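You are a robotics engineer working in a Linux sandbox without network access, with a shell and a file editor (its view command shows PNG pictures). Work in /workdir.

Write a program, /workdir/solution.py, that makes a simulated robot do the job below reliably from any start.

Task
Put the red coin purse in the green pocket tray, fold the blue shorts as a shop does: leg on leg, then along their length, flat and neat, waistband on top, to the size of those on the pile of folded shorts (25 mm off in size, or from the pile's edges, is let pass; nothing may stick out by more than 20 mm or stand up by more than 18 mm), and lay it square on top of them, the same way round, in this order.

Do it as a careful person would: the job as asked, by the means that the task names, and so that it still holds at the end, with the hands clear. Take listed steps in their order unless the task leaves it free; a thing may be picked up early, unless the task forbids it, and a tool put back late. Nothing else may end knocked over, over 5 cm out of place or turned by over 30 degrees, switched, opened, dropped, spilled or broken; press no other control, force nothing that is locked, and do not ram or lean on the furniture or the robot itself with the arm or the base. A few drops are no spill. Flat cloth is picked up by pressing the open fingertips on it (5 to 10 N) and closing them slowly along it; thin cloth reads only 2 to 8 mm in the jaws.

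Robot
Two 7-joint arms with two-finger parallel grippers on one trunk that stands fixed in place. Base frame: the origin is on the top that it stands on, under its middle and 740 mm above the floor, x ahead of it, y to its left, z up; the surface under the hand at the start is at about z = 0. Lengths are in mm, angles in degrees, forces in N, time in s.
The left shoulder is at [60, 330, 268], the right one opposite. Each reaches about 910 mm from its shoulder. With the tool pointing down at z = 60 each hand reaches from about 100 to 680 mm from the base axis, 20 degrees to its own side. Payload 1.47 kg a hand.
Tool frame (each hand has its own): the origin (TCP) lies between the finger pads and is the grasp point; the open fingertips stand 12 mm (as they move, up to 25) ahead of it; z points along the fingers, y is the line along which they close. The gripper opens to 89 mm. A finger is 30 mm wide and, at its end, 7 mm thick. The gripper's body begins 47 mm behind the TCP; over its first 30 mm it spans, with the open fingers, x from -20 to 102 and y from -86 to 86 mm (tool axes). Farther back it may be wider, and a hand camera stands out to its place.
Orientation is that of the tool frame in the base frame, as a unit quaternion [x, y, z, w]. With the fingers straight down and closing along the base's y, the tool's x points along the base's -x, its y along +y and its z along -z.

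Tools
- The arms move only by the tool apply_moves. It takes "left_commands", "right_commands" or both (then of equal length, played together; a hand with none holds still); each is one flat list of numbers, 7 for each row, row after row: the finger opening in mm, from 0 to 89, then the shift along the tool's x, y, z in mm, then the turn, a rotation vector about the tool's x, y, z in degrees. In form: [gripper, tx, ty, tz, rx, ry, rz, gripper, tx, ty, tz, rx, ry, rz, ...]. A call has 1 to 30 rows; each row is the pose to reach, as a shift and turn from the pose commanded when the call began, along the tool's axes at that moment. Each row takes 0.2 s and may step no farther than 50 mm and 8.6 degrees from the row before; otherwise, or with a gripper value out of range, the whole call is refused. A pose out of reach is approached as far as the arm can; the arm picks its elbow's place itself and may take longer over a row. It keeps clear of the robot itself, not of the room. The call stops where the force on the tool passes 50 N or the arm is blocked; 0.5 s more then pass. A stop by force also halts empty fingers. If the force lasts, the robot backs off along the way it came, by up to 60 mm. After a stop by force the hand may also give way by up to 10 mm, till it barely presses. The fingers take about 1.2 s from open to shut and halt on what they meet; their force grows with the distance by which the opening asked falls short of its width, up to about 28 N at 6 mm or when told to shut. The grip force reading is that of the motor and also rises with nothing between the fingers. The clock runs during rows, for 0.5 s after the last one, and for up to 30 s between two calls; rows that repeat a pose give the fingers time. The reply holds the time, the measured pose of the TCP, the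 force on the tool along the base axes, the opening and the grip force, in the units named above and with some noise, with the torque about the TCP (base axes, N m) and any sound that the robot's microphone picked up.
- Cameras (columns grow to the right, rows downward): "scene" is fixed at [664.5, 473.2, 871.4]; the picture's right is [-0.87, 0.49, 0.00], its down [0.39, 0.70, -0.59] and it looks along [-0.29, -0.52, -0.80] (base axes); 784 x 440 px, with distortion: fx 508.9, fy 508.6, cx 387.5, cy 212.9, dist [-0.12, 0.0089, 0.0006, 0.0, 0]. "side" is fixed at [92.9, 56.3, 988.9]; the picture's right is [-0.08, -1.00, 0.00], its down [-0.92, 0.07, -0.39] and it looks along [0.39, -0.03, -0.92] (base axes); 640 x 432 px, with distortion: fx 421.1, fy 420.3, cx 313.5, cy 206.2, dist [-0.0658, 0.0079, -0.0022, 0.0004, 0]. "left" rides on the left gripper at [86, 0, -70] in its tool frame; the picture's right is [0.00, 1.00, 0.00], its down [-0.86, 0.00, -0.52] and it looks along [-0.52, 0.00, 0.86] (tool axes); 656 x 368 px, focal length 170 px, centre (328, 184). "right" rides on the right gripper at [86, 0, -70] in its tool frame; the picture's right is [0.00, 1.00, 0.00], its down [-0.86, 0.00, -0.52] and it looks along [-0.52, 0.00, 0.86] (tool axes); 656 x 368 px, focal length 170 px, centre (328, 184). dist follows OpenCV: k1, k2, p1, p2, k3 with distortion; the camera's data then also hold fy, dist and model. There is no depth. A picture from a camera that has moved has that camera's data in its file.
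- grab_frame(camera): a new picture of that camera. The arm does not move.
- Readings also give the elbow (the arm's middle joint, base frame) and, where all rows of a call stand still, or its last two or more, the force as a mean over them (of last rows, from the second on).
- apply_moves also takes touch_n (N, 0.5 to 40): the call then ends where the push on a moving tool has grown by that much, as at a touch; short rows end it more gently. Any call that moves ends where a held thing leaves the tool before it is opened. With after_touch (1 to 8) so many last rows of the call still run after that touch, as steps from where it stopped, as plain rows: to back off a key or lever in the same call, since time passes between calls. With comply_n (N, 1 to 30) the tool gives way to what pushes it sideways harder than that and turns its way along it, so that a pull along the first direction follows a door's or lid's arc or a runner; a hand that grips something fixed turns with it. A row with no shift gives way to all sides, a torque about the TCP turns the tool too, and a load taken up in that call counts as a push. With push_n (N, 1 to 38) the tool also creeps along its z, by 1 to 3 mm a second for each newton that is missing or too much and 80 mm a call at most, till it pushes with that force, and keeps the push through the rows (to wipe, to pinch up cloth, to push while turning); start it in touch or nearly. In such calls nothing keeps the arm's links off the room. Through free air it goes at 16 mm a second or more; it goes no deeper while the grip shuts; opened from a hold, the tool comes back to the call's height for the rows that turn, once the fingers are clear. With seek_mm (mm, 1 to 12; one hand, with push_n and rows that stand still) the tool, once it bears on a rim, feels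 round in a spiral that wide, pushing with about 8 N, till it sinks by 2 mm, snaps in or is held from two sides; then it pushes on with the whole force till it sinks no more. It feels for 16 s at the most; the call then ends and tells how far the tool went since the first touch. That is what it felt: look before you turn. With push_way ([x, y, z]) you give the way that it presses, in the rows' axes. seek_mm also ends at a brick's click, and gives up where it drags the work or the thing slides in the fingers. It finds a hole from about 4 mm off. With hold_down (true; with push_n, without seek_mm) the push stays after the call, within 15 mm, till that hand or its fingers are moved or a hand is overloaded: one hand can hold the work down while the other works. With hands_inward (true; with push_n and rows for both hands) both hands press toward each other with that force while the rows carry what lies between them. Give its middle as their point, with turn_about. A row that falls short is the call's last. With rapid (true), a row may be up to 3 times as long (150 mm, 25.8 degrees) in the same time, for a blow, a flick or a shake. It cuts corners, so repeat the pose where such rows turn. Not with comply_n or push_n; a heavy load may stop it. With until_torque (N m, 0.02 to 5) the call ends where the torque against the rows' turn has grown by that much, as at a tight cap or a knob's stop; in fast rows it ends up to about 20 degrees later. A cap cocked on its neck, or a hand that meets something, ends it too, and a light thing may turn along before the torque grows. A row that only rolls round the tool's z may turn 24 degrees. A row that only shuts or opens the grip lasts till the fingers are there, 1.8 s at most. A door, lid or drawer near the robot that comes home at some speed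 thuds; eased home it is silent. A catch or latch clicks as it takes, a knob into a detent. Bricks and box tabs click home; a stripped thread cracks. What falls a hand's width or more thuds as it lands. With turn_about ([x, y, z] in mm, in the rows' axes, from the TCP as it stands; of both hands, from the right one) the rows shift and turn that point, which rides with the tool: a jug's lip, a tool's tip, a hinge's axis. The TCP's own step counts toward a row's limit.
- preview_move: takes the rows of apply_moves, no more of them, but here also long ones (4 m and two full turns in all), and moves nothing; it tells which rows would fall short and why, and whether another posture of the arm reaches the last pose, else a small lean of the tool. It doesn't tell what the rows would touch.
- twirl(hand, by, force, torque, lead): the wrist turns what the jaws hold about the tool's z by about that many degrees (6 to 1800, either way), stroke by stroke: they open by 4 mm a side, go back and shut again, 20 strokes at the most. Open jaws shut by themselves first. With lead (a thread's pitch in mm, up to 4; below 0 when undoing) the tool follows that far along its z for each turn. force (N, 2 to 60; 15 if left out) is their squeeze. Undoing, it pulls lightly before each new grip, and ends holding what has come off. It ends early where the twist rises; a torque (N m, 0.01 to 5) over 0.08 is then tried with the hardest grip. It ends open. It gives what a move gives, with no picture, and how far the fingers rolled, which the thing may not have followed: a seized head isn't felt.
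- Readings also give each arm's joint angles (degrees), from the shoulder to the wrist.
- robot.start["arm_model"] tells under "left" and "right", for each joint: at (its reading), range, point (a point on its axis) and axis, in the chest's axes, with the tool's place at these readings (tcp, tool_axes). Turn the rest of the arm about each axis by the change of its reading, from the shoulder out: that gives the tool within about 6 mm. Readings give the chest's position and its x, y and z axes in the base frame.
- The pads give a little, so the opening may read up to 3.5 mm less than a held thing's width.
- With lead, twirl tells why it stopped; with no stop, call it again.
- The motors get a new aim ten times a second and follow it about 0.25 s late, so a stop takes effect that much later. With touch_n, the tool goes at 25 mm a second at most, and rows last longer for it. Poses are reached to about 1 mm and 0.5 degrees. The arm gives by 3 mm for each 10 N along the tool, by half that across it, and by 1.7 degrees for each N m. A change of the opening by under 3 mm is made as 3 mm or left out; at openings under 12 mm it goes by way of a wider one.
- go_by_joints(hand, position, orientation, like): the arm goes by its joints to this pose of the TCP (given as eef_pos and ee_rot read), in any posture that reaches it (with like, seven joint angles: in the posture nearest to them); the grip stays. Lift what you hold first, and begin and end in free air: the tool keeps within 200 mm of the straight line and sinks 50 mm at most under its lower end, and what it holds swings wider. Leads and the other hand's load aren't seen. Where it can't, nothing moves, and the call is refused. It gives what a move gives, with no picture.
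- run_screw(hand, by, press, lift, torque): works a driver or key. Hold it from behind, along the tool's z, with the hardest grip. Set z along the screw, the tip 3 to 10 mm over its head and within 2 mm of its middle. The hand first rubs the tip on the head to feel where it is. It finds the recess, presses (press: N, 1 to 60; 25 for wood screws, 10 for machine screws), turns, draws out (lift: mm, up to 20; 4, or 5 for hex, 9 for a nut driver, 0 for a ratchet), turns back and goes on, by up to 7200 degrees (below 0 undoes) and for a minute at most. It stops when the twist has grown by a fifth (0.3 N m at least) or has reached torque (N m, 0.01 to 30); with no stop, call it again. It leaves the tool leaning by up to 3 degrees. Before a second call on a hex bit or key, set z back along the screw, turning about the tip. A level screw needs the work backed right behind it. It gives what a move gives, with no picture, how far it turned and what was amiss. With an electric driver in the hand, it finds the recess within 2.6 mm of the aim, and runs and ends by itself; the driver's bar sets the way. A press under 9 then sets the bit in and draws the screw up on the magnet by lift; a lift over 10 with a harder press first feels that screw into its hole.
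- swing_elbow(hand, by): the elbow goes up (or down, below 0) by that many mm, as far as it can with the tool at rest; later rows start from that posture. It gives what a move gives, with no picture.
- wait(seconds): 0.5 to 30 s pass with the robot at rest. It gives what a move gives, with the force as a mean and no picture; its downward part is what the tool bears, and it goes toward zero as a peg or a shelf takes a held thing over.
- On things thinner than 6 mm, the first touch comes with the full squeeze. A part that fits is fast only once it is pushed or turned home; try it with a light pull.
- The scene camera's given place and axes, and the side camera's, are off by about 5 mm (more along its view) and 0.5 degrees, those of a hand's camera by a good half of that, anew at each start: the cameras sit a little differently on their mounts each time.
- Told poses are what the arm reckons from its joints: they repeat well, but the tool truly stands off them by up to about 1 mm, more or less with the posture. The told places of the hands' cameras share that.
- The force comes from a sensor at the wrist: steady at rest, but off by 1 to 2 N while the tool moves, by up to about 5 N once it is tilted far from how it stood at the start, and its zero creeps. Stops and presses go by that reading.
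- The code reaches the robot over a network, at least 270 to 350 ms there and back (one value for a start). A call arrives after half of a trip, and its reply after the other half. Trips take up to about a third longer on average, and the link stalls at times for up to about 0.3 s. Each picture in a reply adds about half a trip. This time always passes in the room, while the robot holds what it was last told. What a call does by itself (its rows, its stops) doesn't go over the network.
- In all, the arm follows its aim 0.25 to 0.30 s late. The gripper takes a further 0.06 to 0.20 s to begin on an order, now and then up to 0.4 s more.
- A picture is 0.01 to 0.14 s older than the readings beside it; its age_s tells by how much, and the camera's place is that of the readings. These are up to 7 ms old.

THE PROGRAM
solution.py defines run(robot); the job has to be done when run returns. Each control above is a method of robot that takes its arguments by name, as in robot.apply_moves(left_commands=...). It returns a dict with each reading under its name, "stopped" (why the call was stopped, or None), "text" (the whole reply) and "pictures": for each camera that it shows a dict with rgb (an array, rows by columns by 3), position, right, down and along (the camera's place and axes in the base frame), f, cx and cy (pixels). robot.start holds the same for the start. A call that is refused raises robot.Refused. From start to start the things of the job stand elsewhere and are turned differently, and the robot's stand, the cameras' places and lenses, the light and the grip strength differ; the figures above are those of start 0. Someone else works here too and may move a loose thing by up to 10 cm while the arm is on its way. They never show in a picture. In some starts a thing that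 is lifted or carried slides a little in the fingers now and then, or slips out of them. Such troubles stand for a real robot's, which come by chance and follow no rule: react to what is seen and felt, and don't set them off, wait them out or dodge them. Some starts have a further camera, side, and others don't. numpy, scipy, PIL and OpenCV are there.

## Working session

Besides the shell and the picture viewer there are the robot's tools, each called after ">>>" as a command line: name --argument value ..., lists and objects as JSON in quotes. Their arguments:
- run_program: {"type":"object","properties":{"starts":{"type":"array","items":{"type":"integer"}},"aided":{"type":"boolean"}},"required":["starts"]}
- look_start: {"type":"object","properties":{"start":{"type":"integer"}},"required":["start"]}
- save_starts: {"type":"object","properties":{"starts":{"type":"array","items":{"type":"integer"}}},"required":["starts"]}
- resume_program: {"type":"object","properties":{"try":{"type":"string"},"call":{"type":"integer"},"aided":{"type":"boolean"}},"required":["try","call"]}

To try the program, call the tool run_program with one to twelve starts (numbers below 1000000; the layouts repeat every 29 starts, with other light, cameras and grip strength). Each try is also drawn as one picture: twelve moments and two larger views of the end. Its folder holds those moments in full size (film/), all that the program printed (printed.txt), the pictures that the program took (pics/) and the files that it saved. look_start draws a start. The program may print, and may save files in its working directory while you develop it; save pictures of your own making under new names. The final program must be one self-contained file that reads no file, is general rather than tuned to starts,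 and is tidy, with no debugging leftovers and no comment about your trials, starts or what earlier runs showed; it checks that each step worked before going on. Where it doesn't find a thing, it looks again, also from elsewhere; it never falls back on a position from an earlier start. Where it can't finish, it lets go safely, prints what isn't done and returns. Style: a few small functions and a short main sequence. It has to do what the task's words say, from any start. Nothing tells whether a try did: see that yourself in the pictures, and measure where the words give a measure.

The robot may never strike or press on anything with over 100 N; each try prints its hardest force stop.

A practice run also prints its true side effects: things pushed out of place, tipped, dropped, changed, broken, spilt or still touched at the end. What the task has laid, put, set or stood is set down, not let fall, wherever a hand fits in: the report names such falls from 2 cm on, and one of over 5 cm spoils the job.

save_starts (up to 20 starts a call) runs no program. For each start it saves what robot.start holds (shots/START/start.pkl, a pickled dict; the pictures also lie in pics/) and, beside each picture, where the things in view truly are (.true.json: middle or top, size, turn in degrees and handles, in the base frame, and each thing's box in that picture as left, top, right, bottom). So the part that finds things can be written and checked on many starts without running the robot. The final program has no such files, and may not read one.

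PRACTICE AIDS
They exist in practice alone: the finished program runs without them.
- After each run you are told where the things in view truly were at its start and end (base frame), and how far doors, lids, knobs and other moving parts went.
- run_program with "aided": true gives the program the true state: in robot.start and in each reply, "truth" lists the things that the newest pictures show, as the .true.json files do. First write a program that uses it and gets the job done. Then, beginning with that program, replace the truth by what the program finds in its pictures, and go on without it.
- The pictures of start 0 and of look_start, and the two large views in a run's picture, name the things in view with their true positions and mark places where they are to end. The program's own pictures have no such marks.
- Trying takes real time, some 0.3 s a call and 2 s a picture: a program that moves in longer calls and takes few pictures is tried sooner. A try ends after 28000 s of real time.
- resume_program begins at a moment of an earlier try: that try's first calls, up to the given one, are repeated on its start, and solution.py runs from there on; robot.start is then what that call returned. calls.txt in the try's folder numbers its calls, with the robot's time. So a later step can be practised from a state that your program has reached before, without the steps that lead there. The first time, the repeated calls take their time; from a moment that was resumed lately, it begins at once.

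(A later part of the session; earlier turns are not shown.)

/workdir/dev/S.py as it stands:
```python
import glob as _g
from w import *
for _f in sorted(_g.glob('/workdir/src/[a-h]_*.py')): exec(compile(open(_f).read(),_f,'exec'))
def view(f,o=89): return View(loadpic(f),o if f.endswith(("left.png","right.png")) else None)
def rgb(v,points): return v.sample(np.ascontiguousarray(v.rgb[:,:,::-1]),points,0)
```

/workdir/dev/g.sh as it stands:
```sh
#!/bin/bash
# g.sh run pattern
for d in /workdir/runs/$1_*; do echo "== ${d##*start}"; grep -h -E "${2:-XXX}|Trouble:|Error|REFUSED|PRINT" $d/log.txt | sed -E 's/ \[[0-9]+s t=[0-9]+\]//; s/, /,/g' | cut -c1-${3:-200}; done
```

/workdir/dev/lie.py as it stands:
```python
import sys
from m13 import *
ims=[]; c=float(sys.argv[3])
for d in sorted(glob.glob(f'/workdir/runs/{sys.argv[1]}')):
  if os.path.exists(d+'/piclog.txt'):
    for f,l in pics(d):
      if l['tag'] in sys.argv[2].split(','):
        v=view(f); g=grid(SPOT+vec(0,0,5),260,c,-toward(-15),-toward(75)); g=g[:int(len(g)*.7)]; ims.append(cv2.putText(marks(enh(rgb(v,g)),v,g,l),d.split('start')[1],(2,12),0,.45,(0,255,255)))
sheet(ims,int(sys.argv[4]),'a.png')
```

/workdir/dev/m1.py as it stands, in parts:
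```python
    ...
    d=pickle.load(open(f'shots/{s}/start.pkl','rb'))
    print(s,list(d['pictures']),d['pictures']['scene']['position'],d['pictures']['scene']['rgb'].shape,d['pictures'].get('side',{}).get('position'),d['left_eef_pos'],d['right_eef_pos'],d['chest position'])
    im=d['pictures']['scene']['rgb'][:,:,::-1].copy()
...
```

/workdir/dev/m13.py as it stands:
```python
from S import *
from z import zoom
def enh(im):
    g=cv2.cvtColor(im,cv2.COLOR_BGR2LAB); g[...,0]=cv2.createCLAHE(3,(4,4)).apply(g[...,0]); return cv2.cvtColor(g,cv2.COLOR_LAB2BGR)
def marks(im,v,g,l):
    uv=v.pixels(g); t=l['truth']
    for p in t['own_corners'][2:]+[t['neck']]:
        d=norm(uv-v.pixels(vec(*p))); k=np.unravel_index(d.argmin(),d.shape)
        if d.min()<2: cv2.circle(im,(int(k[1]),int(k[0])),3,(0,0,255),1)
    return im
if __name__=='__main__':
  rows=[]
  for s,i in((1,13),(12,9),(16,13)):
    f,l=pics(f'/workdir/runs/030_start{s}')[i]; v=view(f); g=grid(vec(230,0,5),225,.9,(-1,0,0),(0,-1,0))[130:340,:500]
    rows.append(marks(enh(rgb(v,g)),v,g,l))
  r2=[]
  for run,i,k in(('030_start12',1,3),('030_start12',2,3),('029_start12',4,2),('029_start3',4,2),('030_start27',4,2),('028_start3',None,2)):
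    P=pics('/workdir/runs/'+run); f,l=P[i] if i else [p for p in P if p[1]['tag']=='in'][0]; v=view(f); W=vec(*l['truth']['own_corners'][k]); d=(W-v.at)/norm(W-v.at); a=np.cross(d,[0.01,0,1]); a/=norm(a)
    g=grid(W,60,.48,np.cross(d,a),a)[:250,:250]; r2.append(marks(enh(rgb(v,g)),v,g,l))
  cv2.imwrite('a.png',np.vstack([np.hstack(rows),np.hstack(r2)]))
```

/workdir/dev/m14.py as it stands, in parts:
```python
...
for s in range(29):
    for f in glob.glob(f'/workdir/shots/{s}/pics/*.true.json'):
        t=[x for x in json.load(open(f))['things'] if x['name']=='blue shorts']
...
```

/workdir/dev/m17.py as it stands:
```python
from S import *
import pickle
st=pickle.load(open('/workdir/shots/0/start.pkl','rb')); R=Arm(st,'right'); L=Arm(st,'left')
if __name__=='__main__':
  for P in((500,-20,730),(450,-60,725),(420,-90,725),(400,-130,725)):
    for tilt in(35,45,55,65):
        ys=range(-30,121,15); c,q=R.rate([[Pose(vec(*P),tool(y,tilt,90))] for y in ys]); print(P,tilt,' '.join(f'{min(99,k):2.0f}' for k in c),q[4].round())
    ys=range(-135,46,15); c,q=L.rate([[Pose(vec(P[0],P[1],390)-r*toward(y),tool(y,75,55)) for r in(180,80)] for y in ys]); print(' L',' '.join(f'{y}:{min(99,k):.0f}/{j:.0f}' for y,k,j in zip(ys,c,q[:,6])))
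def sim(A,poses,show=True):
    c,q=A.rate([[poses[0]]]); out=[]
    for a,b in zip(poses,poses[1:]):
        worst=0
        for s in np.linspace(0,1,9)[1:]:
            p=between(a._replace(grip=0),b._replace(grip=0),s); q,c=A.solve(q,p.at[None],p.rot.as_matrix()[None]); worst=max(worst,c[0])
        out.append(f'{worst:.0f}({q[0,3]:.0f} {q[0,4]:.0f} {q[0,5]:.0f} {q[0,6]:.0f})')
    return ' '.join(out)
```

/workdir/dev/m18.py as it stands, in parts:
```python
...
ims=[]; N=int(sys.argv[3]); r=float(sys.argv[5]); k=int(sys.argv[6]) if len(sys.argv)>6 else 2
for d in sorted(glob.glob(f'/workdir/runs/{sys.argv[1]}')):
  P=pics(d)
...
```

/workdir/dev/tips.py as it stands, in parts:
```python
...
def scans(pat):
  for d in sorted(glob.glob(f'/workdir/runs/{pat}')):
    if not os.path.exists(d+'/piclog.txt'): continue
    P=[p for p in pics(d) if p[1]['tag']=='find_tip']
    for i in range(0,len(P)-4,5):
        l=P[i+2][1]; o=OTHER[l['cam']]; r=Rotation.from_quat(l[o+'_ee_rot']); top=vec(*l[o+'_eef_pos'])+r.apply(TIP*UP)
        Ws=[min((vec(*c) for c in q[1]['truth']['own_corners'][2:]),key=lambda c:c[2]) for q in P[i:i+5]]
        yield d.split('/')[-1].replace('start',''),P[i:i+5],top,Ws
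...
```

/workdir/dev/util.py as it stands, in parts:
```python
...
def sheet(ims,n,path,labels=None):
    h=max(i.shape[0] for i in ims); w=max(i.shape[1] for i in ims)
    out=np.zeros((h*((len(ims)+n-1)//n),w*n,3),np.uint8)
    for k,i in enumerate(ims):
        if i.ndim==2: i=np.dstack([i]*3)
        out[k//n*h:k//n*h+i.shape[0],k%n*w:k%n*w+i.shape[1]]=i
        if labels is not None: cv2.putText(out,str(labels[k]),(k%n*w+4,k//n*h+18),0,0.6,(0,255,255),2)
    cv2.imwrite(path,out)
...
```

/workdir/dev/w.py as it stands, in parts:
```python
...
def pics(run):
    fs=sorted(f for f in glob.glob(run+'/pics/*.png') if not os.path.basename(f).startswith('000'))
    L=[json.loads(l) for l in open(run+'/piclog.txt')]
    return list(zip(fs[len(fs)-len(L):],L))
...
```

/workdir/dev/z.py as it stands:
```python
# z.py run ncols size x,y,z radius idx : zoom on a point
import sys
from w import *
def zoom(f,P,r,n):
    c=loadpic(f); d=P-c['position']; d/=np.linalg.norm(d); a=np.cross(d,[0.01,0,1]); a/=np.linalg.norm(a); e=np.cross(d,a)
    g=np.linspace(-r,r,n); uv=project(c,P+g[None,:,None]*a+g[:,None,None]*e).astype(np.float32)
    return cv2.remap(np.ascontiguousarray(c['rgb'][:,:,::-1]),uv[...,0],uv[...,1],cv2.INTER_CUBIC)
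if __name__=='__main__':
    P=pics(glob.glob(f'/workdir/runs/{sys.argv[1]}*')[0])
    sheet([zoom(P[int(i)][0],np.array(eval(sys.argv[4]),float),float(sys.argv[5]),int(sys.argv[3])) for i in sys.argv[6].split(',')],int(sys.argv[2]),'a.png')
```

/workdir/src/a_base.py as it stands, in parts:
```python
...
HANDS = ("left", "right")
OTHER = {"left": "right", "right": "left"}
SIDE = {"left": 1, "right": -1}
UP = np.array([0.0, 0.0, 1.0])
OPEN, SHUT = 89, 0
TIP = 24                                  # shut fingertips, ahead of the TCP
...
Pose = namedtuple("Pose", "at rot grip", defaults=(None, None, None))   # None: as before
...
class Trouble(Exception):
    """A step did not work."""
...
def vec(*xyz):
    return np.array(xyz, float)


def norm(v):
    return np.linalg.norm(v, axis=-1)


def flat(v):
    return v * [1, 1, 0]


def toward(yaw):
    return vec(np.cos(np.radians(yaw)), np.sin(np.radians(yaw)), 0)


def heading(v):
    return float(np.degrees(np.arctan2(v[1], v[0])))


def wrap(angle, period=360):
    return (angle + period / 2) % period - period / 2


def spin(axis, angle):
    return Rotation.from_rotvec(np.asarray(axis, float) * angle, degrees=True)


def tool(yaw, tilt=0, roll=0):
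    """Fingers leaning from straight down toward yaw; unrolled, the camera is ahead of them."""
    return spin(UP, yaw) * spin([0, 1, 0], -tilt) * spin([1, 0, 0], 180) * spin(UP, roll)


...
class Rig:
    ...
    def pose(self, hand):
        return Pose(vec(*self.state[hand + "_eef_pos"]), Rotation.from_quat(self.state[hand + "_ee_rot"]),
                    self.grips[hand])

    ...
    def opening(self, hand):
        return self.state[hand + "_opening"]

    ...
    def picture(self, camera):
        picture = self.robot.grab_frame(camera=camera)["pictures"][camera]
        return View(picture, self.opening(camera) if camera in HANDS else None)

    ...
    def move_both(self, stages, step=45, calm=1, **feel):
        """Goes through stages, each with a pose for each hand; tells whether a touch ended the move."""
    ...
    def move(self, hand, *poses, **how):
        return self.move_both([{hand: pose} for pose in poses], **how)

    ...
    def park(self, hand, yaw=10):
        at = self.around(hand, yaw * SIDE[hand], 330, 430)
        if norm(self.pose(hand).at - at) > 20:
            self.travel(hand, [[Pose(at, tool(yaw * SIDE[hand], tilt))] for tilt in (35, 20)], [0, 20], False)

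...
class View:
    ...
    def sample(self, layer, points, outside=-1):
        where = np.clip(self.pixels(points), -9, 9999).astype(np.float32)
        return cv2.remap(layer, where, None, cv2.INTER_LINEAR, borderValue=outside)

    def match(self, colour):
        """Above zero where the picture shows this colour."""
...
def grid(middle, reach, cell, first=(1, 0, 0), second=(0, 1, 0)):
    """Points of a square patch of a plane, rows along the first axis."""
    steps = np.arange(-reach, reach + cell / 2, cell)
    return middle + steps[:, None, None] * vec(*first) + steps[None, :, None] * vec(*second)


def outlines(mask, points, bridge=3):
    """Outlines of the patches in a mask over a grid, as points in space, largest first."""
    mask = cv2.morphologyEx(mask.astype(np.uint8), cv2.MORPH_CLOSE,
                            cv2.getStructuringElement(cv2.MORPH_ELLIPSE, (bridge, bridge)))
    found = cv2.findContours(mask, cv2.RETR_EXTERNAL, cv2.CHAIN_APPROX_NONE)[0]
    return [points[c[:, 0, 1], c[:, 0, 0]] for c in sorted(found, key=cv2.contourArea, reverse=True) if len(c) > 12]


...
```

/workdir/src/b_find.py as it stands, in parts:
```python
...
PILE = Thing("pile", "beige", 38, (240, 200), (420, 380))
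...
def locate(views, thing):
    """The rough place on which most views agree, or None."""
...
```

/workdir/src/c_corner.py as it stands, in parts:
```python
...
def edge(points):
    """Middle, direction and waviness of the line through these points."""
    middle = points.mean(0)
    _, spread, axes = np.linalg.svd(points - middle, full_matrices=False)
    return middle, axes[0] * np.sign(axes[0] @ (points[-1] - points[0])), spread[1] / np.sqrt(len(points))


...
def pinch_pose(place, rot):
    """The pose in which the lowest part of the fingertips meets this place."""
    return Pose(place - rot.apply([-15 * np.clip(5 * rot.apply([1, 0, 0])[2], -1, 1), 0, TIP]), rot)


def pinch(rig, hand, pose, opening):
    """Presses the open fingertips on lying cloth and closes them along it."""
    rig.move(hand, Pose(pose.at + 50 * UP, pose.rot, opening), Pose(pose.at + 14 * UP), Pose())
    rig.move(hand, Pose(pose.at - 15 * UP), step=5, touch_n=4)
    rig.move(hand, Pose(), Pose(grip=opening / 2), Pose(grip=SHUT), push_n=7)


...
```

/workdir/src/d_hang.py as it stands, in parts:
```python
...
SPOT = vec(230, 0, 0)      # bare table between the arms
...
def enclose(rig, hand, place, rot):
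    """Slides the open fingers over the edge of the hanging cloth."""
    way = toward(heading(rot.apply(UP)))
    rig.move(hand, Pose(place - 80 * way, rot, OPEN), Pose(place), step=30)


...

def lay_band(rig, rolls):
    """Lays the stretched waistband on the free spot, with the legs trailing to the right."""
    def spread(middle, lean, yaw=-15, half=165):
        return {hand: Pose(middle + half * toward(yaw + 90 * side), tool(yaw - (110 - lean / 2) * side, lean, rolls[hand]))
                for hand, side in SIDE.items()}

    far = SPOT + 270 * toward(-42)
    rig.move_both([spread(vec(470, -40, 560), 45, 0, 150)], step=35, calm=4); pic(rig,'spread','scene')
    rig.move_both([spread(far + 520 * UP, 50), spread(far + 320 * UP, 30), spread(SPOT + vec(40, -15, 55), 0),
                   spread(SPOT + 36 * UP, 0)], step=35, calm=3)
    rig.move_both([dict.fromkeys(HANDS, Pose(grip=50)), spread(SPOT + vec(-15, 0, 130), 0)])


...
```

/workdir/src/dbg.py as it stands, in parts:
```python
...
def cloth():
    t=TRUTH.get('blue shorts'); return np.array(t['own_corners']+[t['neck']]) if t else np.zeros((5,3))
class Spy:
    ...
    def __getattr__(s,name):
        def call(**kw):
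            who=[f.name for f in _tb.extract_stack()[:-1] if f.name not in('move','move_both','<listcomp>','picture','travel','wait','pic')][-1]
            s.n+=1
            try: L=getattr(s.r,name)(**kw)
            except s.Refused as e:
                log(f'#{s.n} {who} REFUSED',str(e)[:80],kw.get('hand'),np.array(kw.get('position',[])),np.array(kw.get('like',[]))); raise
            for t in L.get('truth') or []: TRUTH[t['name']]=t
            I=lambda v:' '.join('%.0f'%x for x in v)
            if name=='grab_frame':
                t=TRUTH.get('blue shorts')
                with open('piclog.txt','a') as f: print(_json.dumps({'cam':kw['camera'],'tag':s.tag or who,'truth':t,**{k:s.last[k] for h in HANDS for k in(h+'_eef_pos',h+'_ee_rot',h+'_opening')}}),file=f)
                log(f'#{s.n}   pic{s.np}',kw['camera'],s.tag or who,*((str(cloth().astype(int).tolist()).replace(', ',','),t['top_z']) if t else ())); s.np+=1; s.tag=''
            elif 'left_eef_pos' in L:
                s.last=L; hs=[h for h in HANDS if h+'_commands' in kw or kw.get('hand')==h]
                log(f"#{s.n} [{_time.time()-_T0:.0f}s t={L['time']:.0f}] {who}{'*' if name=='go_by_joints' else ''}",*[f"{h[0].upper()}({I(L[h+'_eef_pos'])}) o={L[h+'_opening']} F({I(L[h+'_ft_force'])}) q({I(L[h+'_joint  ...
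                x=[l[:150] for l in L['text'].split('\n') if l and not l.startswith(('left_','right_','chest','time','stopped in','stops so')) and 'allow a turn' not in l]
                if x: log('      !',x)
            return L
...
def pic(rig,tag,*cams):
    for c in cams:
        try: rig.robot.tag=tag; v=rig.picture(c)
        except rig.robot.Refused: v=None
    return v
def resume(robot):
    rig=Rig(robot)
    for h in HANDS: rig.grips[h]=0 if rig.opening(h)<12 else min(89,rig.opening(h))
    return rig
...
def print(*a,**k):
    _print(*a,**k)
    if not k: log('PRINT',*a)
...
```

>>> resume_program --try "050_start3" --call 43 --aided true

```text
start 3: the program ran to its end; ended at 115 s after 10 calls; force stops 0; side effects: none; picture: runs/052_start3/film.png
truly, at the start (base frame, mm): red coin purse middle [383.0, -444.0, 10.0], turned 132.0 degrees; din dish top [454.0, -200.0, 4.0], turned 131.0 degrees; blue shorts middle [416.0, -709.0, 34.0], its own corners (two of the hem, then the upper outer ends) [[444.0, -746.0, 1.0], [520.0, -640.0, 1.0], [440.0, -575.0, 5.0], [325.0, -671.0, 2.0]], the middle of its top edge [448.0, -638.0, 1.0], 18% lying open; green pocket tray middle [454.0, -200.0, 11.0], turned 131.0 degrees; folded beige shorts middle [655.0, -358.0, 30.0], turned 43.0 degrees; folded grey shorts middle [677.0, -365.0, 14.0], turned 41.0 degrees; linen board middle [660.0, -357.0, 3.0], turned 42.0 degrees
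truly, at the end (base frame, mm): red coin purse middle [383.0, -444.0, 10.0], turned 132.0 degrees; din dish top [454.0, -200.0, 4.0], turned 131.0 degrees; blue shorts middle [348.0, -48.0, 13.0], its own corners (two of the hem, then the upper outer ends) [[358.0, -349.0, 2.0], [472.0, -22.0, 1.0], [295.0, 246.0, 28.0], [133.0, -66.0, 16.0]], the middle of its top edge [210.0, 97.0, 2.0], 58% lying open; green pocket tray middle [454.0, -200.0, 11.0], turned 131.0 degrees
```

```bash
cd /workdir/dev; ./g.sh '05[12]' "^[A-Z0-9]{2,} |!"; python3 lie.py '05[12]_*' lie 1.9 4
```

```text
== 12
GRIP [-17,0,17] 2.9
LIE [[371,-346,2],[472,-37,5],[276,239,28],[158,-95,8],[218,81,2]] [170,186]
== 3
GRIP [-19,0,8] 3.6
LIE [[358,-349,2],[472,-22,1],[295,246,28],[133,-66,16],[210,97,2]] [173,181]
```

View /workdir/dev/a.png

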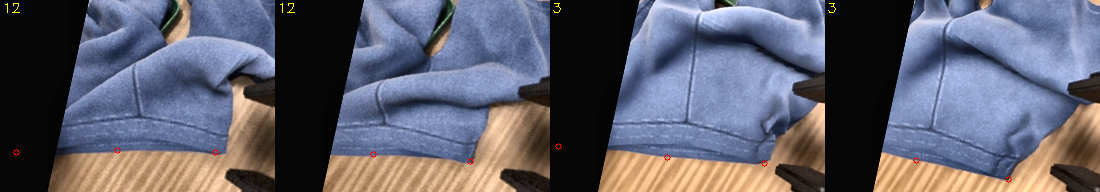

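```bash
cd /workdir/dev; for f in e18 e21 e22 e23; do echo "#### $f"; cat $f.py | cut -c1-260; done; ls ../runs | grep -E "^0(1[6-9]|2[0-5])" | tr '\n' ' '
```

```text
#### e18
def run(robot):
    b=Bot(robot)
    way(b,at(-130,545,45,55,150),calm=6)
    way(b,at(-130,515,45,55,150),at(-30,410,70,40,70),at(75,300,90,25,20),step=25,calm=3); see(b); rel(b)
    way(b,at(-60,165,75),low(-185,45),step=25); see(b); rel(b)
    way(b,at(-60,300,60),at(-330,520,0,10,100),at(-330,500,-25,0,100),calm=4); see(b); rel(b)
    way(b,at(-330,540,-10,55,100),calm=6); see(b); rel(b)
    way(b,at(-130,545,45,55,150),calm=6); see(b); rel(b)
    way(b,at(-130,515,45,55,150),at(-30,410,70,40,70),at(75,300,90,25,20),step=25,calm=3)
    way(b,at(-60,165,75),low(-185,45),step=25); see(b); rel(b)
#### e21
def run(robot):
    b=Bot(robot)
    P=lambda x,y,z:O+u*x+v*y+UP*z
    def look():
        b.do('right',[(b.pose('right')[0]*[1,1,0]+UP*150,None),eye(P(60,-110,170),P(20,110,0))]); b.pic('right'); see(b); rel(b)
    way(b,low(-188,32)); release(b)
    b.joints('right',*eye(P(60,-110,190),P(20,110,0))); look()
    R=tool(A+90,0)
    pinch(b,'right',P(72,130,0),R,60,70)
    p=b.pose('right')[0]
    b.do('right',[(p+UP*8,),(p+UP*8+u*52,),(p+UP*4+u*52,),(None,None,40),(p+UP*60+u*58,)],step=10); look()
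    W=[]
    for x,y,a in[(112,y,0) for y in(25,50,125,150,205,230)]+[(112-k*.95,250-k*.3,107) for k in(25,50,125,150,200)]:
        W+=[(P(x,y,75),tool(A+a,0),44),(P(x,y,31),),(None,),(P(x,y,75),)]
    b.do('right',W)
    look()
#### e22
def run(robot):
    b=Bot(robot)
    def see(): b.pic('right'); b.pic('scene')
    b.do('left',(V(300,300,300),tool(-30,20)))
    b.do('right',(V(180,60,90),tool(60,50),89)); b.pic('right')
    b.do('right',(V(200,-10,90),tool(65,55),89)); b.pic('right')
    R=tool(-67,0)
    b.do('left',[(V(315,165,200),R,0),(V(315,165,32),)]); see()
    b.do('left',[(V(295,215,32),)],step=10); see()
    b.do('left',[(V(288,232,32),)],step=10); see()
    b.do('left',[(V(288,232,15),)],step=5,touch_n=6); see()
    b.do('left',[(V(288,232,150),)]); see()
#### e23
def run(robot):
    b=Bot(robot)
    P=lambda x,y,z:O+u*x+v*y+UP*z
    def look(): b.pic('left'); b.pic('scene'); rel(b)
    b.do('left',eye(P(-270,230,170),P(-60,180,60)))
    R=tool(A+90,15); tip=R.apply([-15,0,24])
    b.do('right',[(P(-20,150,90)-tip,R,0),(P(-20,150,14)-tip,)]); look()
    b.do('right',[(P(-55,250,14)-tip,),(P(-55,250,120)-tip,)],step=10); look()
    R=tool(A+90,0); tip=R.apply([0,0,24])
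    for f,t in((8,0),(25,4)):
        b.do('right',[(P(-135,172,90)-tip,R),(P(-135,172,20)-tip,)])
        b.do('right',[(P(-135,172,-20)-tip,)],step=5,touch_n=f)
        if t: b.wait(t)
        look()
        b.do('right',[(P(-135,172,120)-tip,)]); look()
016_start4 017_start4 018_start4 019_start4 020_start4 021_start4 022_start4 023_start4 024_start4 025_start4 
```

```bash
cd /workdir/dev; cat > m21.py <<'E'
from m17 import *
import json,glob
LAY={}
for s in range(29):
    T={}
    for f in glob.glob(f'/workdir/shots/{s}/pics/*.true.json'):
        for x in json.load(open(f))['things']: T[x['name']]=x
    LAY[s]=T
def pile(s):
    p=LAY[s]['folded beige shorts']; return flat(vec(*p['centre']))+38*UP,wrap(p['yaw']-90)
if __name__=='__main__':
  for s in range(29):
    P,A=pile(s); f=lambda x:str(spin(UP,-A).apply(vec(*x)-P)[:2].round().astype(int).tolist()).replace(' ','')
    print(s,P[:2].astype(int),int(A),'L',f((60,330,0)),'R',f((60,-330,0)),'tray',f(LAY[s]['green pocket tray']['centre']),vec(*LAY[s]['green pocket tray']['centre'])[:2].astype(int))
E
python3 m21.py
```

```text
0 [619 225] 1 L [-557,115] R [-569,-545] tray [-255,-18] [364 203]
1 [517 -83] -46 L [-615,-42] R [-140,-500] tray [-249,36] [370 121]
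2 [ 599 -144] -40 L [-718,17] R [-293,-489] tray [-248,45] [438  50]
3 [ 655 -358] -47 L [-909,34] R [-426,-416] tray [-253,-39] [ 454 -200]
4 [ 664 -282] -41 L [-857,66] R [-424,-432] tray [-241,59] [521 -79]
5 [619 233] 0 L [-559,97] R [-559,-563] tray [-249,-76] [370 157]
6 [ 582 -308] -43 L [-817,111] R [-367,-372] tray [-257,-29] [ 374 -154]
7 [ 586 -278] -45 L [-802,58] R [-335,-409] tray [-250,18] [422 -88]
8 [ 635 -178] -45 L [-766,-47] R [-299,-514] tray [-264,-47] [415 -25]Traceback (most recent call last):
  File "/workdir/dev/m21.py", line 13, in <module>
    P,A=pile(s); f=lambda x:str(spin(UP,-A).apply(vec(*x)-P)[:2].round().astype(int).tolist()).replace(' ','')
        ~~~~^^^
  File "/workdir/dev/m21.py", line 10, in pile
    p=LAY[s]['folded beige shorts']; return flat(vec(*p['centre']))+38*UP,wrap(p['yaw']-90)
      ~~~~~~^^^^^^^^^^^^^^^^^^^^^^^
KeyError: 'folded beige shorts'
```

```bash
cd /workdir/dev; sed -i "s/^    P,A=pile(s);/    if 'folded beige shorts' not in LAY[s] or 'green pocket tray' not in LAY[s] or s<9: continue\n    P,A=pile(s);/" m21.py; python3 m21.py; grep -h -E "rel|pic" ../runs/02[35]_start4/log.txt | cut -c1-150 | head -24; cat > m22.py <<'E'
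from m13 import *
ims=[]
for run,idx in(('023_start4',(0,3,6)),):
    P=pics('/workdir/runs/'+run)
    for i in idx:
        f,l=P[i]; v=view(f); g=grid(vec(664,-282,50),220,1.6,-toward(-41),-toward(49)); ims.append(marks(enh(rgb(v,g)),v,g,l))
for d in sorted(glob.glob('/workdir/runs/027_*'))[:1]:
    for f,l in pics(d):
        v=view(f); 
        if l['cam'] in HANDS:
            b=locate([v],PILE)
            if b is not None and norm(flat(b-v.at))<160: g=grid(b,220,1.6,(-1,0,0),(0,-1,0)); im=enh(rgb(v,g))
    ims.append(im)
sheet(ims,4,'a.png')
E
python3 m22.py
```

```text
10 [ 632 -239] -43 L [-806,26] R [-356,-457] tray [-234,-29] [ 441 -101]
11 [ 580 -292] -41 L [-801,128] R [-368,-370] tray [-252,-20] [ 377 -142]
12 [ 666 -202] -42 L [-806,-10] R [-365,-501] tray [-242,-35] [463 -66]
13 [ 655 -219] -44 L [-809,-18] R [-351,-493] tray [-248,-8] [471 -53]
14 [617 209] 1 L [-555,131] R [-566,-529] tray [-236,-30] [382 175]
15 [ 562 -313] -45 L [-810,100] R [-343,-367] tray [-245,5] [ 392 -136]
16 [422 592] 49 L [-435,101] R [-933,-332] tray [-244,32] [238 429]
17 [ 519 -139] -42 L [-655,41] R [-213,-449] tray [-247,52] [370  65]
18 [625 218] 2 L [-561,132] R [-584,-528] tray [-253,-13] [373 196]
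19 [ 571 -310] -44 L [-812,105] R [-354,-369] tray [-240,-22] [ 383 -159]
20 [ 596 -276] -47 L [-809,21] R [-326,-429] tray [-247,-69] [ 377 -142]
21 [ 653 -359] -41 L [-900,131] R [-467,-367] tray [-238,37] [ 498 -175]
23 [617 227] 2 L [-553,122] R [-576,-537] tray [-236,-42] [383 177]
24 [ 600 -291] -42 L [-817,100] R [-375,-390] tray [-246,-10] [ 411 -134]
26 [ 582 -220] -44 L [-758,33] R [-299,-442] tray [-240,40] [437 -25]
27 [ 502 -516] -91 L [-838,-457] R [-178,-445] tray [-254,-38] [ 468 -261]
28 [ 636 -254] -43 L [-820,34] R [-369,-448] tray [-260,42] [475 -46]
   pic right  [[658, -76, 8], [677, -135, 9], [515, -151, 40], [534, -141, 27], [443, -258, 8]] 88.0 0.29
   pic scene  [[658, -76, 8], [677, -135, 9], [515, -151, 40], [534, -141, 27], [443, -258, 8]] 88.0 0.29
   pic side  [[658, -76, 8], [677, -135, 9], [515, -151, 40], [534, -141, 27], [443, -258, 8]] 88.0 0.29
      rel [[-139, 301, -30], [-86, 269, -29], [-198, 151, 2], [-190, 171, -11], [-182, 23, -30]]
   pic right  [[687, -97, 7], [689, -133, 28], [560, -186, 71], [566, -166, 44], [472, -285, 49]] 81.0 0.3
   pic scene  [[687, -97, 7], [689, -133, 28], [560, -186, 71], [566, -166, 44], [472, -285, 49]] 81.0 0.3
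   pic side  [[687, -97, 7], [689, -133, 28], [560, -186, 71], [566, -166, 44], [472, -285, 49]] 81.0 0.3
      rel [[-104, 304, -31], [-78, 278, -10], [-141, 154, 33], [-150, 173, 6], [-142, 21, 11]]
   pic right  [[687, -97, 7], [689, -133, 28], [559, -184, 69], [566, -166, 43], [472, -285, 50]] 82.0 0.3
   pic scene  [[687, -97, 7], [689, -133, 28], [559, -184, 69], [566, -166, 43], [472, -285, 50]] 82.0 0.3
   pic side  [[687, -97, 7], [689, -133, 28], [559, -184, 69], [566, -166, 43], [472, -285, 50]] 82.0 0.3
      rel [[-104, 304, -31], [-78, 278, -10], [-143, 155, 31], [-150, 173, 5], [-142, 21, 12]]
   pic right  [[563, -160, 22], [497, 186, -203], [193, 152, 32], [222, -171, 15], [198, 10, 2]] 68.0 0.61
   pic right  [[563, -160, 22], [497, 186, -203], [193, 152, 32], [222, -171, 15], [198, 10, 2]] 68.0 0.61
   pic right  [[563, -160, 22], [496, 186, -203], [193, 152, 32], [222, -171, 15], [198, 10, 2]] 68.0 0.61
   pic scene  [[563, -160, 22], [496, 186, -203], [193, 152, 32], [222, -171, 15], [198, 10, 2]] 68.0 0.61
   pic right  [[563, -160, 22], [491, 189, -207], [187, 169, 31], [219, -166, 16], [197, 13, 2]] 69.0 0.62
   pic scene  [[563, -160, 22], [491, 188, -207], [187, 169, 31], [219, -166, 16], [197, 13, 2]] 69.0 0.62
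   pic right  [[563, -160, 22], [455, 186, -224], [178, 185, 25], [216, -156, 17], [196, 19, 2]] 69.0 0.62
   pic scene  [[563, -160, 22], [460, 191, -225], [178, 185, 25], [216, -156, 17], [196, 19, 2]] 69.0 0.62
   pic right  [[563, -160, 22], [461, 190, -225], [180, 186, 27], [216, -155, 17], [196, 19, 2]] 69.0 0.62
   pic scene  [[563, -160, 22], [462, 191, -225], [180, 186, 27], [216, -155, 17], [196, 19, 2]] 69.0 0.62
   pic right  [[563, -160, 22], [462, 191, -225], [178, 184, 25], [216, -155, 18], [196, 19, 2]] 69.0 0.62
   pic scene  [[563, -160, 22], [462, 191, -225], [178, 184, 25], [216, -155, 18], [196, 19, 2]] 69.0 0.62
```

View /workdir/dev/a.png

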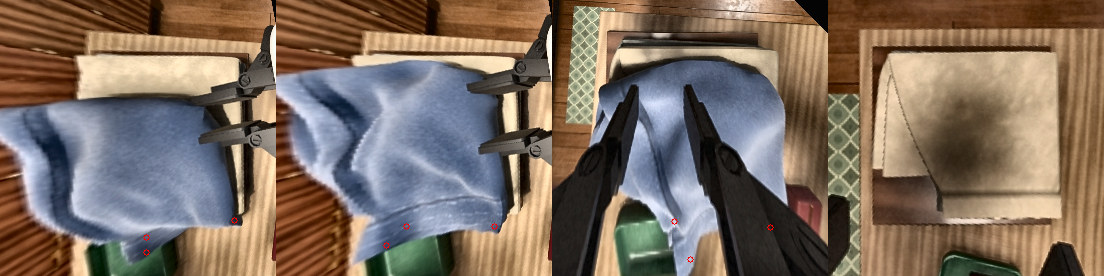

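```bash
cd /workdir/src; python3 - <<'E'
s=open('d_hang.py').read(); k=s.index('def lay_band')
open('d_hang.py','w').write(s[:k])
E
cat > e_band.py <<'E'
# ---------------------------------------------------------------- leg on leg

Band = namedtuple("Band", "middle ends yaw offset")   # yaw toward the legs; offset of the top panel to the left


def lay_band(rig, rolls, obstacles):
    """Lays the stretched waistband on the free spot, with the legs trailing to the right."""
    def spread(middle, lean, yaw, half=165):
        return {hand: Pose(middle + half * toward(yaw + 90 * side), tool(yaw - (110 - lean / 2) * side, lean, rolls[hand]))
                for hand, side in SIDE.items()}

    def room(yaw):
        return min(norm(flat(obstacles - SPOT - reach * toward(yaw + 90))).min() for reach in range(-200, 260, 20))

    yaw, far = max((-12, -8, -4, 0, 4), key=lambda yaw: min(room(yaw), 65)), SPOT + 270 * toward(-35)
    rig.move_both([spread(vec(470, -40, 560), 45, 0, 150)], step=35, calm=4); pic(rig,'spread','scene')
    rig.move_both([spread(far + 520 * UP, 50, -25), spread(far + 320 * UP, 30, -25),
                   spread(SPOT + vec(40, -15, 55), 0, yaw), spread(SPOT + 36 * UP, 0, yaw)], step=35, calm=3)
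    rig.move_both([dict.fromkeys(HANDS, Pose(grip=50)), spread(SPOT + vec(-5, 0, 130), 0, yaw)])


def lying_band(view):
    """Measures the waistband that lies on the free spot."""
    points = grid(SPOT + 6 * UP, 330, 1)
    for outline in outlines(view.sample(view.match("blue"), points) > 0, points)[:1]:
        off = outline - SPOT
        near = outline[(off[:, 0] < 60) & (np.abs(off[:, 1] - 30) < 90)]
        if len(near) > 150:
            middle, along, _ = edge(near)
            along *= np.sign(along[1])
            inward = np.cross(along, UP)
            rim = outline[(outline - middle) @ inward < 40]
            ends = {hand: flat(rim[np.argmax(side * rim @ along - 0.7 * rim @ inward)]) for hand, side in SIDE.items()}
            half = ((rim @ along).max() + (rim @ along).min()) / 2
            middle = flat(rim[np.abs(rim @ along - half).argmin()])
            light = view.sample(view.light, grid(middle + 85 * inward + 8 * UP, 75, 1, inward, along))[50:100]
            groove = np.clip(np.minimum(light[:, :-10], light[:, 10:]) - light[:, 5:-5], 0, 0.12)
            seam = ndimage.gaussian_filter1d(groove.mean(0), 3)
            log('SEAM',float(seam.max()*100),float(100*seam[np.abs(np.arange(141)-seam.argmax())>15].max()))
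            return Band(middle, ends, heading(inward), seam.argmax() - 70)
    raise Trouble("the waistband does not lie where it was laid")


E
cd ../dev; cat > lie.py <<'E'
import sys,S
from m13 import *
exec(open('/workdir/src/e_band.py').read())
def log(*a): pass
ims=[]; c=float(sys.argv[3])
for d in sorted(glob.glob(f'/workdir/runs/{sys.argv[1]}')):
  if os.path.exists(d+'/piclog.txt'):
    for f,l in pics(d):
      if l['tag'] in sys.argv[2].split(','):
        v=view(f); g=grid(SPOT+vec(0,30,5),260,c,-toward(-10),-toward(80)); g=g[int(len(g)*.15):int(len(g)*.7)]; im=enh(rgb(v,g)); im=marks(im,v,g,l) if l['truth'] else im; txt=''
        try:
            def log(*a): global txt; txt=' %.1f/%.1f'%a[1:]
            b=lying_band(v); txt+=' %d %d'%(b.offset,norm(b.ends['left']-b.ends['right']))
            for p in(b.middle,*b.ends.values(),b.middle+85*toward(b.yaw)+b.offset*toward(b.yaw+90)):
                k=np.unravel_index(norm(flat(g-p)).argmin(),g.shape[:2]); cv2.drawMarker(im,(int(k[1]),int(k[0])),(0,255,0),0,7)
        except Trouble as e: txt=' none'
        ims.append(cv2.putText(im,d.split('start')[1]+txt,(2,12),0,.45,(0,255,255)))
sheet(ims,int(sys.argv[4]),'a.png')
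E
python3 lie.py '05[012]_*' lie 1.9 4
```

```text
(no output)
```

View /workdir/dev/a.png

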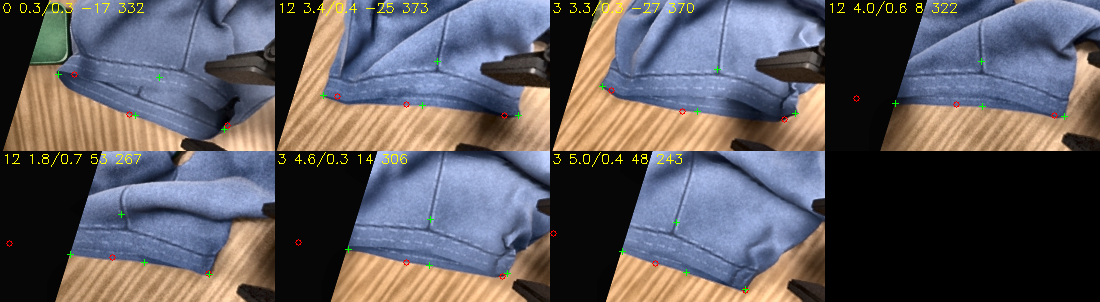

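```bash
cd /workdir/src; cat >> e_band.py <<'E'
def see_band(rig, hand):
    aside = Pose(vec(380, -250 * SIDE[hand], 260), tool(40 * SIDE[hand], 30), OPEN)
    rig.move_both([{hand: Pose(SPOT + vec(-10, 25, 180), tool(-5, 8), 60), OTHER[hand]: aside}])
    return lying_band(rig.picture(hand))


def pull_seam(rig, hand, band):
    """Takes the side seam where it stands up near the band's end, and draws it out to the edge."""
    out, offset = SIDE[hand] * toward(band.yaw + 90), abs(band.offset)
    ridge = band.ends[hand] + 16 * toward(band.yaw) - min(offset, 24) * out + (TIP + 5) * UP
    rig.move(hand, Pose(ridge + 50 * UP, tool(band.yaw), 54), Pose(ridge), Pose(), Pose(grip=25), Pose(grip=SHUT))
    log('PULL',rig.opening(hand),offset,rig.pose(hand).rot.inv().apply(cloth()[2]-ridge))
    end = ridge + (2 * offset + 12) * out + 8 * UP
    rig.move(hand, Pose(ridge + 35 * UP + 10 * out), Pose(end + 25 * UP), Pose(end), Pose(grip=40), step=12)
    rig.move(hand, Pose(end + 100 * UP + 15 * out))


def even_band(rig):
    """Pulls the waistband's layers till they lie squarely on each other."""
    hand = "left"
    for _ in range(4):
        band = see_band(rig, hand)
        if abs(band.offset) < 7:
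            break
        if band.offset * SIDE[hand] < 0:
            pull_seam(rig, hand, band)
        else:
            hand = OTHER[hand]


def take_middle(rig):
    """Pinches the middle of the lying waistband, which folds leg on leg when it is lifted."""
    band = see_band(rig, "right")
    log('BAND',band.middle,band.offset,band.yaw,spin(UP,-band.yaw).apply(cloth()[2:]-band.middle))
    pinch(rig, "right", pinch_pose(band.middle + 20 * toward(band.yaw), tool(band.yaw)), 60)


def join_ends(rig):
    """Lifts the waistband by its middle and strokes its halves together down to their ends."""
    top, yaw = vec(400, 30, 320), -70
    rig.move("left", Pose(top - 230 * toward(yaw) - 90 * UP, tool(yaw, 65)))
    rig.move("right", Pose(top, tool(yaw)), calm=4)
    rig.move("left", Pose(top - 140 * toward(yaw) - 150 * UP, tool(yaw, 70))); pic(rig,'tent','left'); log('TENT',spin(UP,-yaw).apply(cloth()[2:]-top),rig.opening('right'))
    enclose(rig, "left", top - 25 * toward(yaw) - 120 * UP, tool(yaw, 70))
    rig.move("left", Pose(grip=18), Pose(top - 25 * toward(yaw) - 170 * UP), step=15)
    rig.move("left", Pose(grip=SHUT))


E
cat > x2.py <<'E'
def held(C,A,droop,pl,pr,w=164,tw=0):
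    v=toward(A+90); b=spin(toward(A),-droop).apply(v)
    Rr=spin(v,-pr)*tool(A-90,-min(90-droop,62)); Rl=spin(b,-pl)*tool(A-90,max(droop-20,0),tw)
    return {'right':Pose(C,Rr),'left':Pose(C+w*b,Rl)}
def run(robot):
    rig=resume(robot); rig.park('right')
    even_band(rig); take_middle(rig)
    join_ends(rig); pic(rig,'zip','left'); p=rig.pose('left'); log('WTOOL',p.rot.inv().apply(cloth()[2:]-p.at),rig.opening('left'))
    rig.move_both([held(vec(420,-80,480),5,30,10,10),held(vec(340,-20,590),0,10,20,20)],calm=6)
    pic(rig,'hang','scene'); log('REL',cloth()-rig.pose('right').at)
E
./mk x2.py; cd ../dev; cat > st.py <<'E'
# st.py runs tags N cols : main stages
import sys
from m13 import *
exec(open('/workdir/src/e_band.py').read())
ims=[]; N=int(sys.argv[3])
for d in sorted(glob.glob(f'/workdir/runs/{sys.argv[1]}')):
    if not os.path.exists(d+'/piclog.txt'): continue
    P=pics(d); want=sys.argv[2].split(','); last={l['tag']:f for f,l in P}
    for f,l in P:
        tag=l['tag']
        if tag not in want and not (tag+'$' in want and last[tag]==f): continue
        v=view(f); t=l['truth']; Rp,Lp=vec(*l['right_eef_pos']),vec(*l['left_eef_pos'])
        if tag=='see_band': g=grid(vec(320,40,5),250,500/N,-toward(-10),-toward(80))[:N,:N]
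        elif tag.startswith('top'): a=heading(-v.axes[1]+v.axes[2]*.01); c=vec(*t['centre']) if t else flat(v.at)+50*UP; g=grid(flat(c)+50*UP,230,460/N,-toward(a),-toward(a+90))[:N,:N]
        else:
            W,r={'hang':((Rp+Lp)/2-240*UP,300),'spread':((Rp+Lp)/2-220*UP,320),'tent':(Rp-170*UP,150),'zip':(Lp,70)}.get(tag,(vec(*t['centre']) if t else Lp,250))
            e=(W-v.at)/norm(W-v.at); a=np.cross(e,[0.01,0,1]); a/=norm(a); g=grid(W,r,2*r/N,np.cross(e,a),a)[:N,:N]
        im=enh(rgb(v,g)); im=marks(im,v,g,l) if t else im
        ims.append(cv2.putText(im.copy(),d.split('start')[1]+' '+tag,(2,14),0,.45,(0,255,255),1))
sheet(ims,int(sys.argv[4]),'a.png')
E
```

```text
(no output)
```

>>> resume_program --try "050_start12" --call 42 --aided true

```text
start 12: the program ran to its end; ended at 143 s after 20 calls; force stops 0; side effects: din shorts is still touched; picture: runs/053_start12/film.png
truly, at the start (base frame, mm): red coin purse middle [381.0, -217.0, 10.0], turned 143.0 degrees; din dish top [463.0, -66.0, 4.0], turned 125.0 degrees; blue shorts middle [375.0, -540.0, 34.0], its own corners (two of the hem, then the upper outer ends) [[389.0, -584.0, 1.0], [496.0, -511.0, 1.0], [442.0, -422.0, 5.0], [302.0, -475.0, 2.0]], the middle of its top edge [429.0, -484.0, 1.0], 18% lying open; green pocket tray middle [463.0, -66.0, 11.0], turned 125.0 degrees; folded beige shorts middle [666.0, -202.0, 30.0], turned 48.0 degrees; folded grey shorts middle [688.0, -206.0, 14.0], turned 46.0 degrees; linen board middle [670.0, -201.0, 3.0], turned 47.0 degrees
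truly, at the end (base frame, mm): red coin purse middle [381.0, -217.0, 10.0], turned 142.0 degrees; din dish top [463.0, -64.0, 4.0], turned 124.0 degrees; blue shorts middle [314.0, 74.0, 15.0], its own corners (two of the hem, then the upper outer ends) [[225.0, -243.0, 4.0], [488.0, -34.0, 11.0], [323.0, 344.0, 32.0], [104.0, 170.0, 26.0]], the middle of its top edge [231.0, 259.0, 2.0], 65% lying open; green pocket tray middle [463.0, -64.0, 11.0], turned 124.0 degrees; folded beige shorts middle [666.0, -202.0, 30.0], turned 48.0 degrees; folded grey shorts middle [688.0, -206.0, 14.0], turned 46.0 degrees; linen board middle [670.0, -201.0, 3.0], turned 47.0 degrees
```

```bash
cd /workdir/dev; ./g.sh 053 "^[A-Z0-9]{2,} |!"; python3 st.py '053_*' see_band,tent,zip,hang 230 4
```

```text
== 12
SEAM 3.35 0.39
PULL 8.1 25 [-21,5,16]
SEAM 3.74 0.26
PULL 5.2 20 [-13,-1,0]
SEAM 4.18 0.36
PULL 5.2 20 [-9,0,-2]
SEAM 0.35 0.26
PULL 4.4 70 [238,-227,-3]
      ! ['left hand out of reach,approached as far as the arm can: row 14 (row 14: joint 4 at its end (1 is at the shoulder); short by 8.0 mm and 0.0 degrees)']
CRASH le "solution.py",line 716,in even_band
<run_path>.Trouble: a hand could not reach its place
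```

View /workdir/dev/a.png

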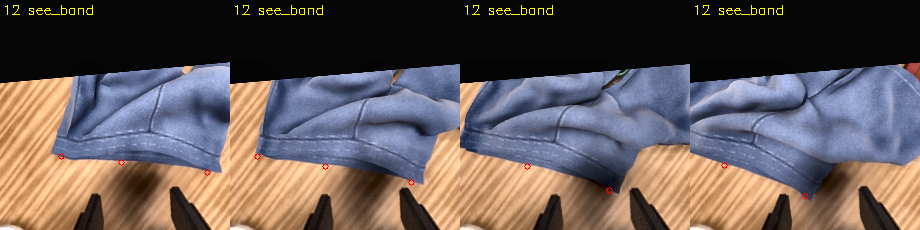

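```bash
cd /workdir/src; grep -E "pic" ../runs/053_start12/log.txt | cut -c1-140; grep -n grab ../runs/053_start12/calls.txt | tail -4 | cut -c1-80; cat > x2.py <<'E'
def run(robot):
    rig=resume(robot); h='left'; band=see_band(rig,h); out=toward(band.yaw+90); c=cloth()
    P=flat(c[2])+14*toward(band.yaw)+(TIP+15)*UP; log('END',spin(UP,-band.yaw).apply(c[2]-band.ends[h]))
    rig.move('right',Pose(vec(380,-380,300)))
    rig.move(h,Pose(P+50*UP,tool(band.yaw),44),Pose(P),Pose(),Pose(grip=22),Pose(grip=0)); pic(rig,'a',h); log('GRIP',rig.opening(h),rig.pose(h).rot.inv().apply(cloth()[2]-P))
    O=band.ends['right']+14*toward(band.yaw); r=norm(flat(P-O))
    def arc(a,r): 
        R=spin(toward(band.yaw),-25)*tool(band.yaw); return Pose(O+r*(np.cos(np.radians(a))*out+np.sin(np.radians(a))*UP)-R.apply(TIP*UP),R)
    rig.move(h,*[arc(a,r-10+a/6) for a in(12,30,45,60,75)],calm=3); pic(rig,'up','scene'); c=cloth(); log('UP',r,c[2:],norm(c[2:4]-c[4]))
    rig.move(h,*[arc(a,r+2) for a in(60,45,30,12,3)],calm=3); pic(rig,'dn','scene'); c=cloth(); log('DN',c[2:],norm(c[2:4]-c[4]))
    rig.move(h,Pose(grip=36),Pose(rig.pose(h).at+100*UP+40*out)); rig.move(h,Pose(vec(230,90,190),tool(-5,8))); rig.robot.tag='see_band'; b=lying_band(rig.picture(h)); c=cloth(); log('LIE',b.offset,c[2:],norm(c[2:4]-c[4]))
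E
./mk x2.py
```

```text
#3   pic0 left see_band [[374,-345,2],[472,-37,5],[253,166,13],[163,-136,4],[216,45,2]] 88.0
#8   pic1 left see_band [[360,-349,2],[472,-37,5],[268,228,22],[151,-76,4],[218,104,2]] 77.0
#13   pic2 left see_band [[310,-322,2],[473,-37,6],[296,282,31],[147,-5,4],[229,164,2]] 68.0
#18   pic3 left see_band [[257,-261,4],[488,-34,11],[322,344,32],[147,71,4],[243,234,2]] 62.0
45:45 91.3 s grab_frame
50:50 104.1 s grab_frame
55:55 117.6 s grab_frame
60:60 132.1 s grab_frame
```

>>> resume_program --try "053_start12" --call 49 --aided true

```text
start 12: the program ran to its end; ended at 127 s after 12 calls; force stops 0; side effects: none; picture: runs/054_start12/film.png
truly, at the start (base frame, mm): red coin purse middle [381.0, -217.0, 10.0], turned 143.0 degrees; din dish top [463.0, -66.0, 4.0], turned 125.0 degrees; blue shorts middle [375.0, -540.0, 34.0], its own corners (two of the hem, then the upper outer ends) [[389.0, -584.0, 1.0], [496.0, -511.0, 1.0], [442.0, -422.0, 5.0], [302.0, -475.0, 2.0]], the middle of its top edge [429.0, -484.0, 1.0], 18% lying open; green pocket tray middle [463.0, -66.0, 11.0], turned 125.0 degrees; folded beige shorts middle [666.0, -202.0, 30.0], turned 48.0 degrees; folded grey shorts middle [688.0, -206.0, 14.0], turned 46.0 degrees; linen board middle [670.0, -201.0, 3.0], turned 47.0 degrees
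truly, at the end (base frame, mm): din dish top [463.0, -65.0, 4.0], turned 125.0 degrees; blue shorts middle [304.0, -36.0, 19.0], its own corners (two of the hem, then the upper outer ends) [[360.0, -349.0, 2.0], [425.0, 40.0, 13.0], [268.0, 244.0, 22.0], [143.0, -70.0, 3.0]], the middle of its top edge [214.0, 100.0, 2.0], 45% lying open; green pocket tray middle [463.0, -65.0, 11.0], turned 125.0 degrees; folded beige shorts middle [666.0, -202.0, 30.0], turned 48.0 degrees; folded grey shorts middle [688.0, -206.0, 14.0], turned 46.0 degrees
```

```bash
cd /workdir/dev; ./g.sh 054 "^[A-Z0-9]{2,} |!"; python3 st.py '054_*' see_band,up,dn 230 4
```

```text
== 12
SEAM 3.85 0.35
END [0,-16,22]
GRIP 8.5 [-14,3,17]
UP 349.02 [[178,-14,347],[143,-74,2],[172,-3,159]] [188,175]
DN [[263,230,26],[143,-70,3],[214,100,2]] [141,184]
SEAM 3.66 0.28
LIE -29 [[268,244,22],[143,-70,3],[214,100,2]] [155,184]
```

View /workdir/dev/a.png

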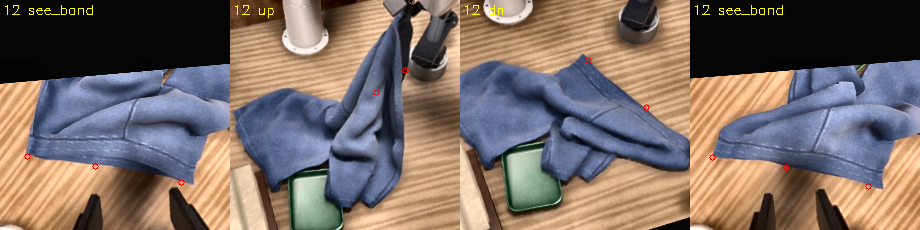

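```bash
cd /workdir/src; sed -i 's/arc(a,r-10+a\/6) for a in(12,30,45,60,75)/arc(a,r-10+a*.6) for a in(12,30,45,60,75)/; s/arc(a,r+2) for/arc(a,r+55-a\/4) for/' x2.py; ./mk x2.py
```

```text
(no output)
```

>>> resume_program --try "053_start12" --call 49 --aided true

```text
start 12: the program ran to its end; ended at 127 s after 12 calls; force stops 0; side effects: none; picture: runs/055_start12/film.png
truly, at the start (base frame, mm): red coin purse middle [381.0, -217.0, 10.0], turned 143.0 degrees; din dish top [463.0, -66.0, 4.0], turned 125.0 degrees; blue shorts middle [375.0, -540.0, 34.0], its own corners (two of the hem, then the upper outer ends) [[389.0, -584.0, 1.0], [496.0, -511.0, 1.0], [442.0, -422.0, 5.0], [302.0, -475.0, 2.0]], the middle of its top edge [429.0, -484.0, 1.0], 18% lying open; green pocket tray middle [463.0, -66.0, 11.0], turned 125.0 degrees; folded beige shorts middle [666.0, -202.0, 30.0], turned 48.0 degrees; folded grey shorts middle [688.0, -206.0, 14.0], turned 46.0 degrees; linen board middle [670.0, -201.0, 3.0], turned 47.0 degrees
truly, at the end (base frame, mm): din dish top [463.0, -65.0, 4.0], turned 125.0 degrees; blue shorts middle [291.0, -9.0, 18.0], its own corners (two of the hem, then the upper outer ends) [[354.0, -345.0, 2.0], [342.0, 64.0, 9.0], [281.0, 284.0, 14.0], [149.0, -17.0, 3.0]], the middle of its top edge [241.0, 132.0, 5.0], 44% lying open; green pocket tray middle [463.0, -65.0, 11.0], turned 125.0 degrees; folded beige shorts middle [666.0, -202.0, 30.0], turned 48.0 degrees; folded grey shorts middle [688.0, -206.0, 14.0], turned 46.0 degrees
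```

```bash
cd /workdir/dev; ./g.sh 055 "^[A-Z0-9]{2,} |!"; python3 st.py '055_*' see_band,up,dn 230 4
```

```text
== 12
SEAM 3.81 0.32
END [0,-16,22]
GRIP 8.5 [-14,3,17]
UP 349.02 [[180,-6,379],[156,-11,7],[182,13,190]] [190,186]
DN [[281,281,29],[149,-17,3],[241,132,5]] [156,175]
SEAM 2.02 0.26
LIE -55 [[281,284,14],[149,-17,3],[241,132,5]] [157,175]
```

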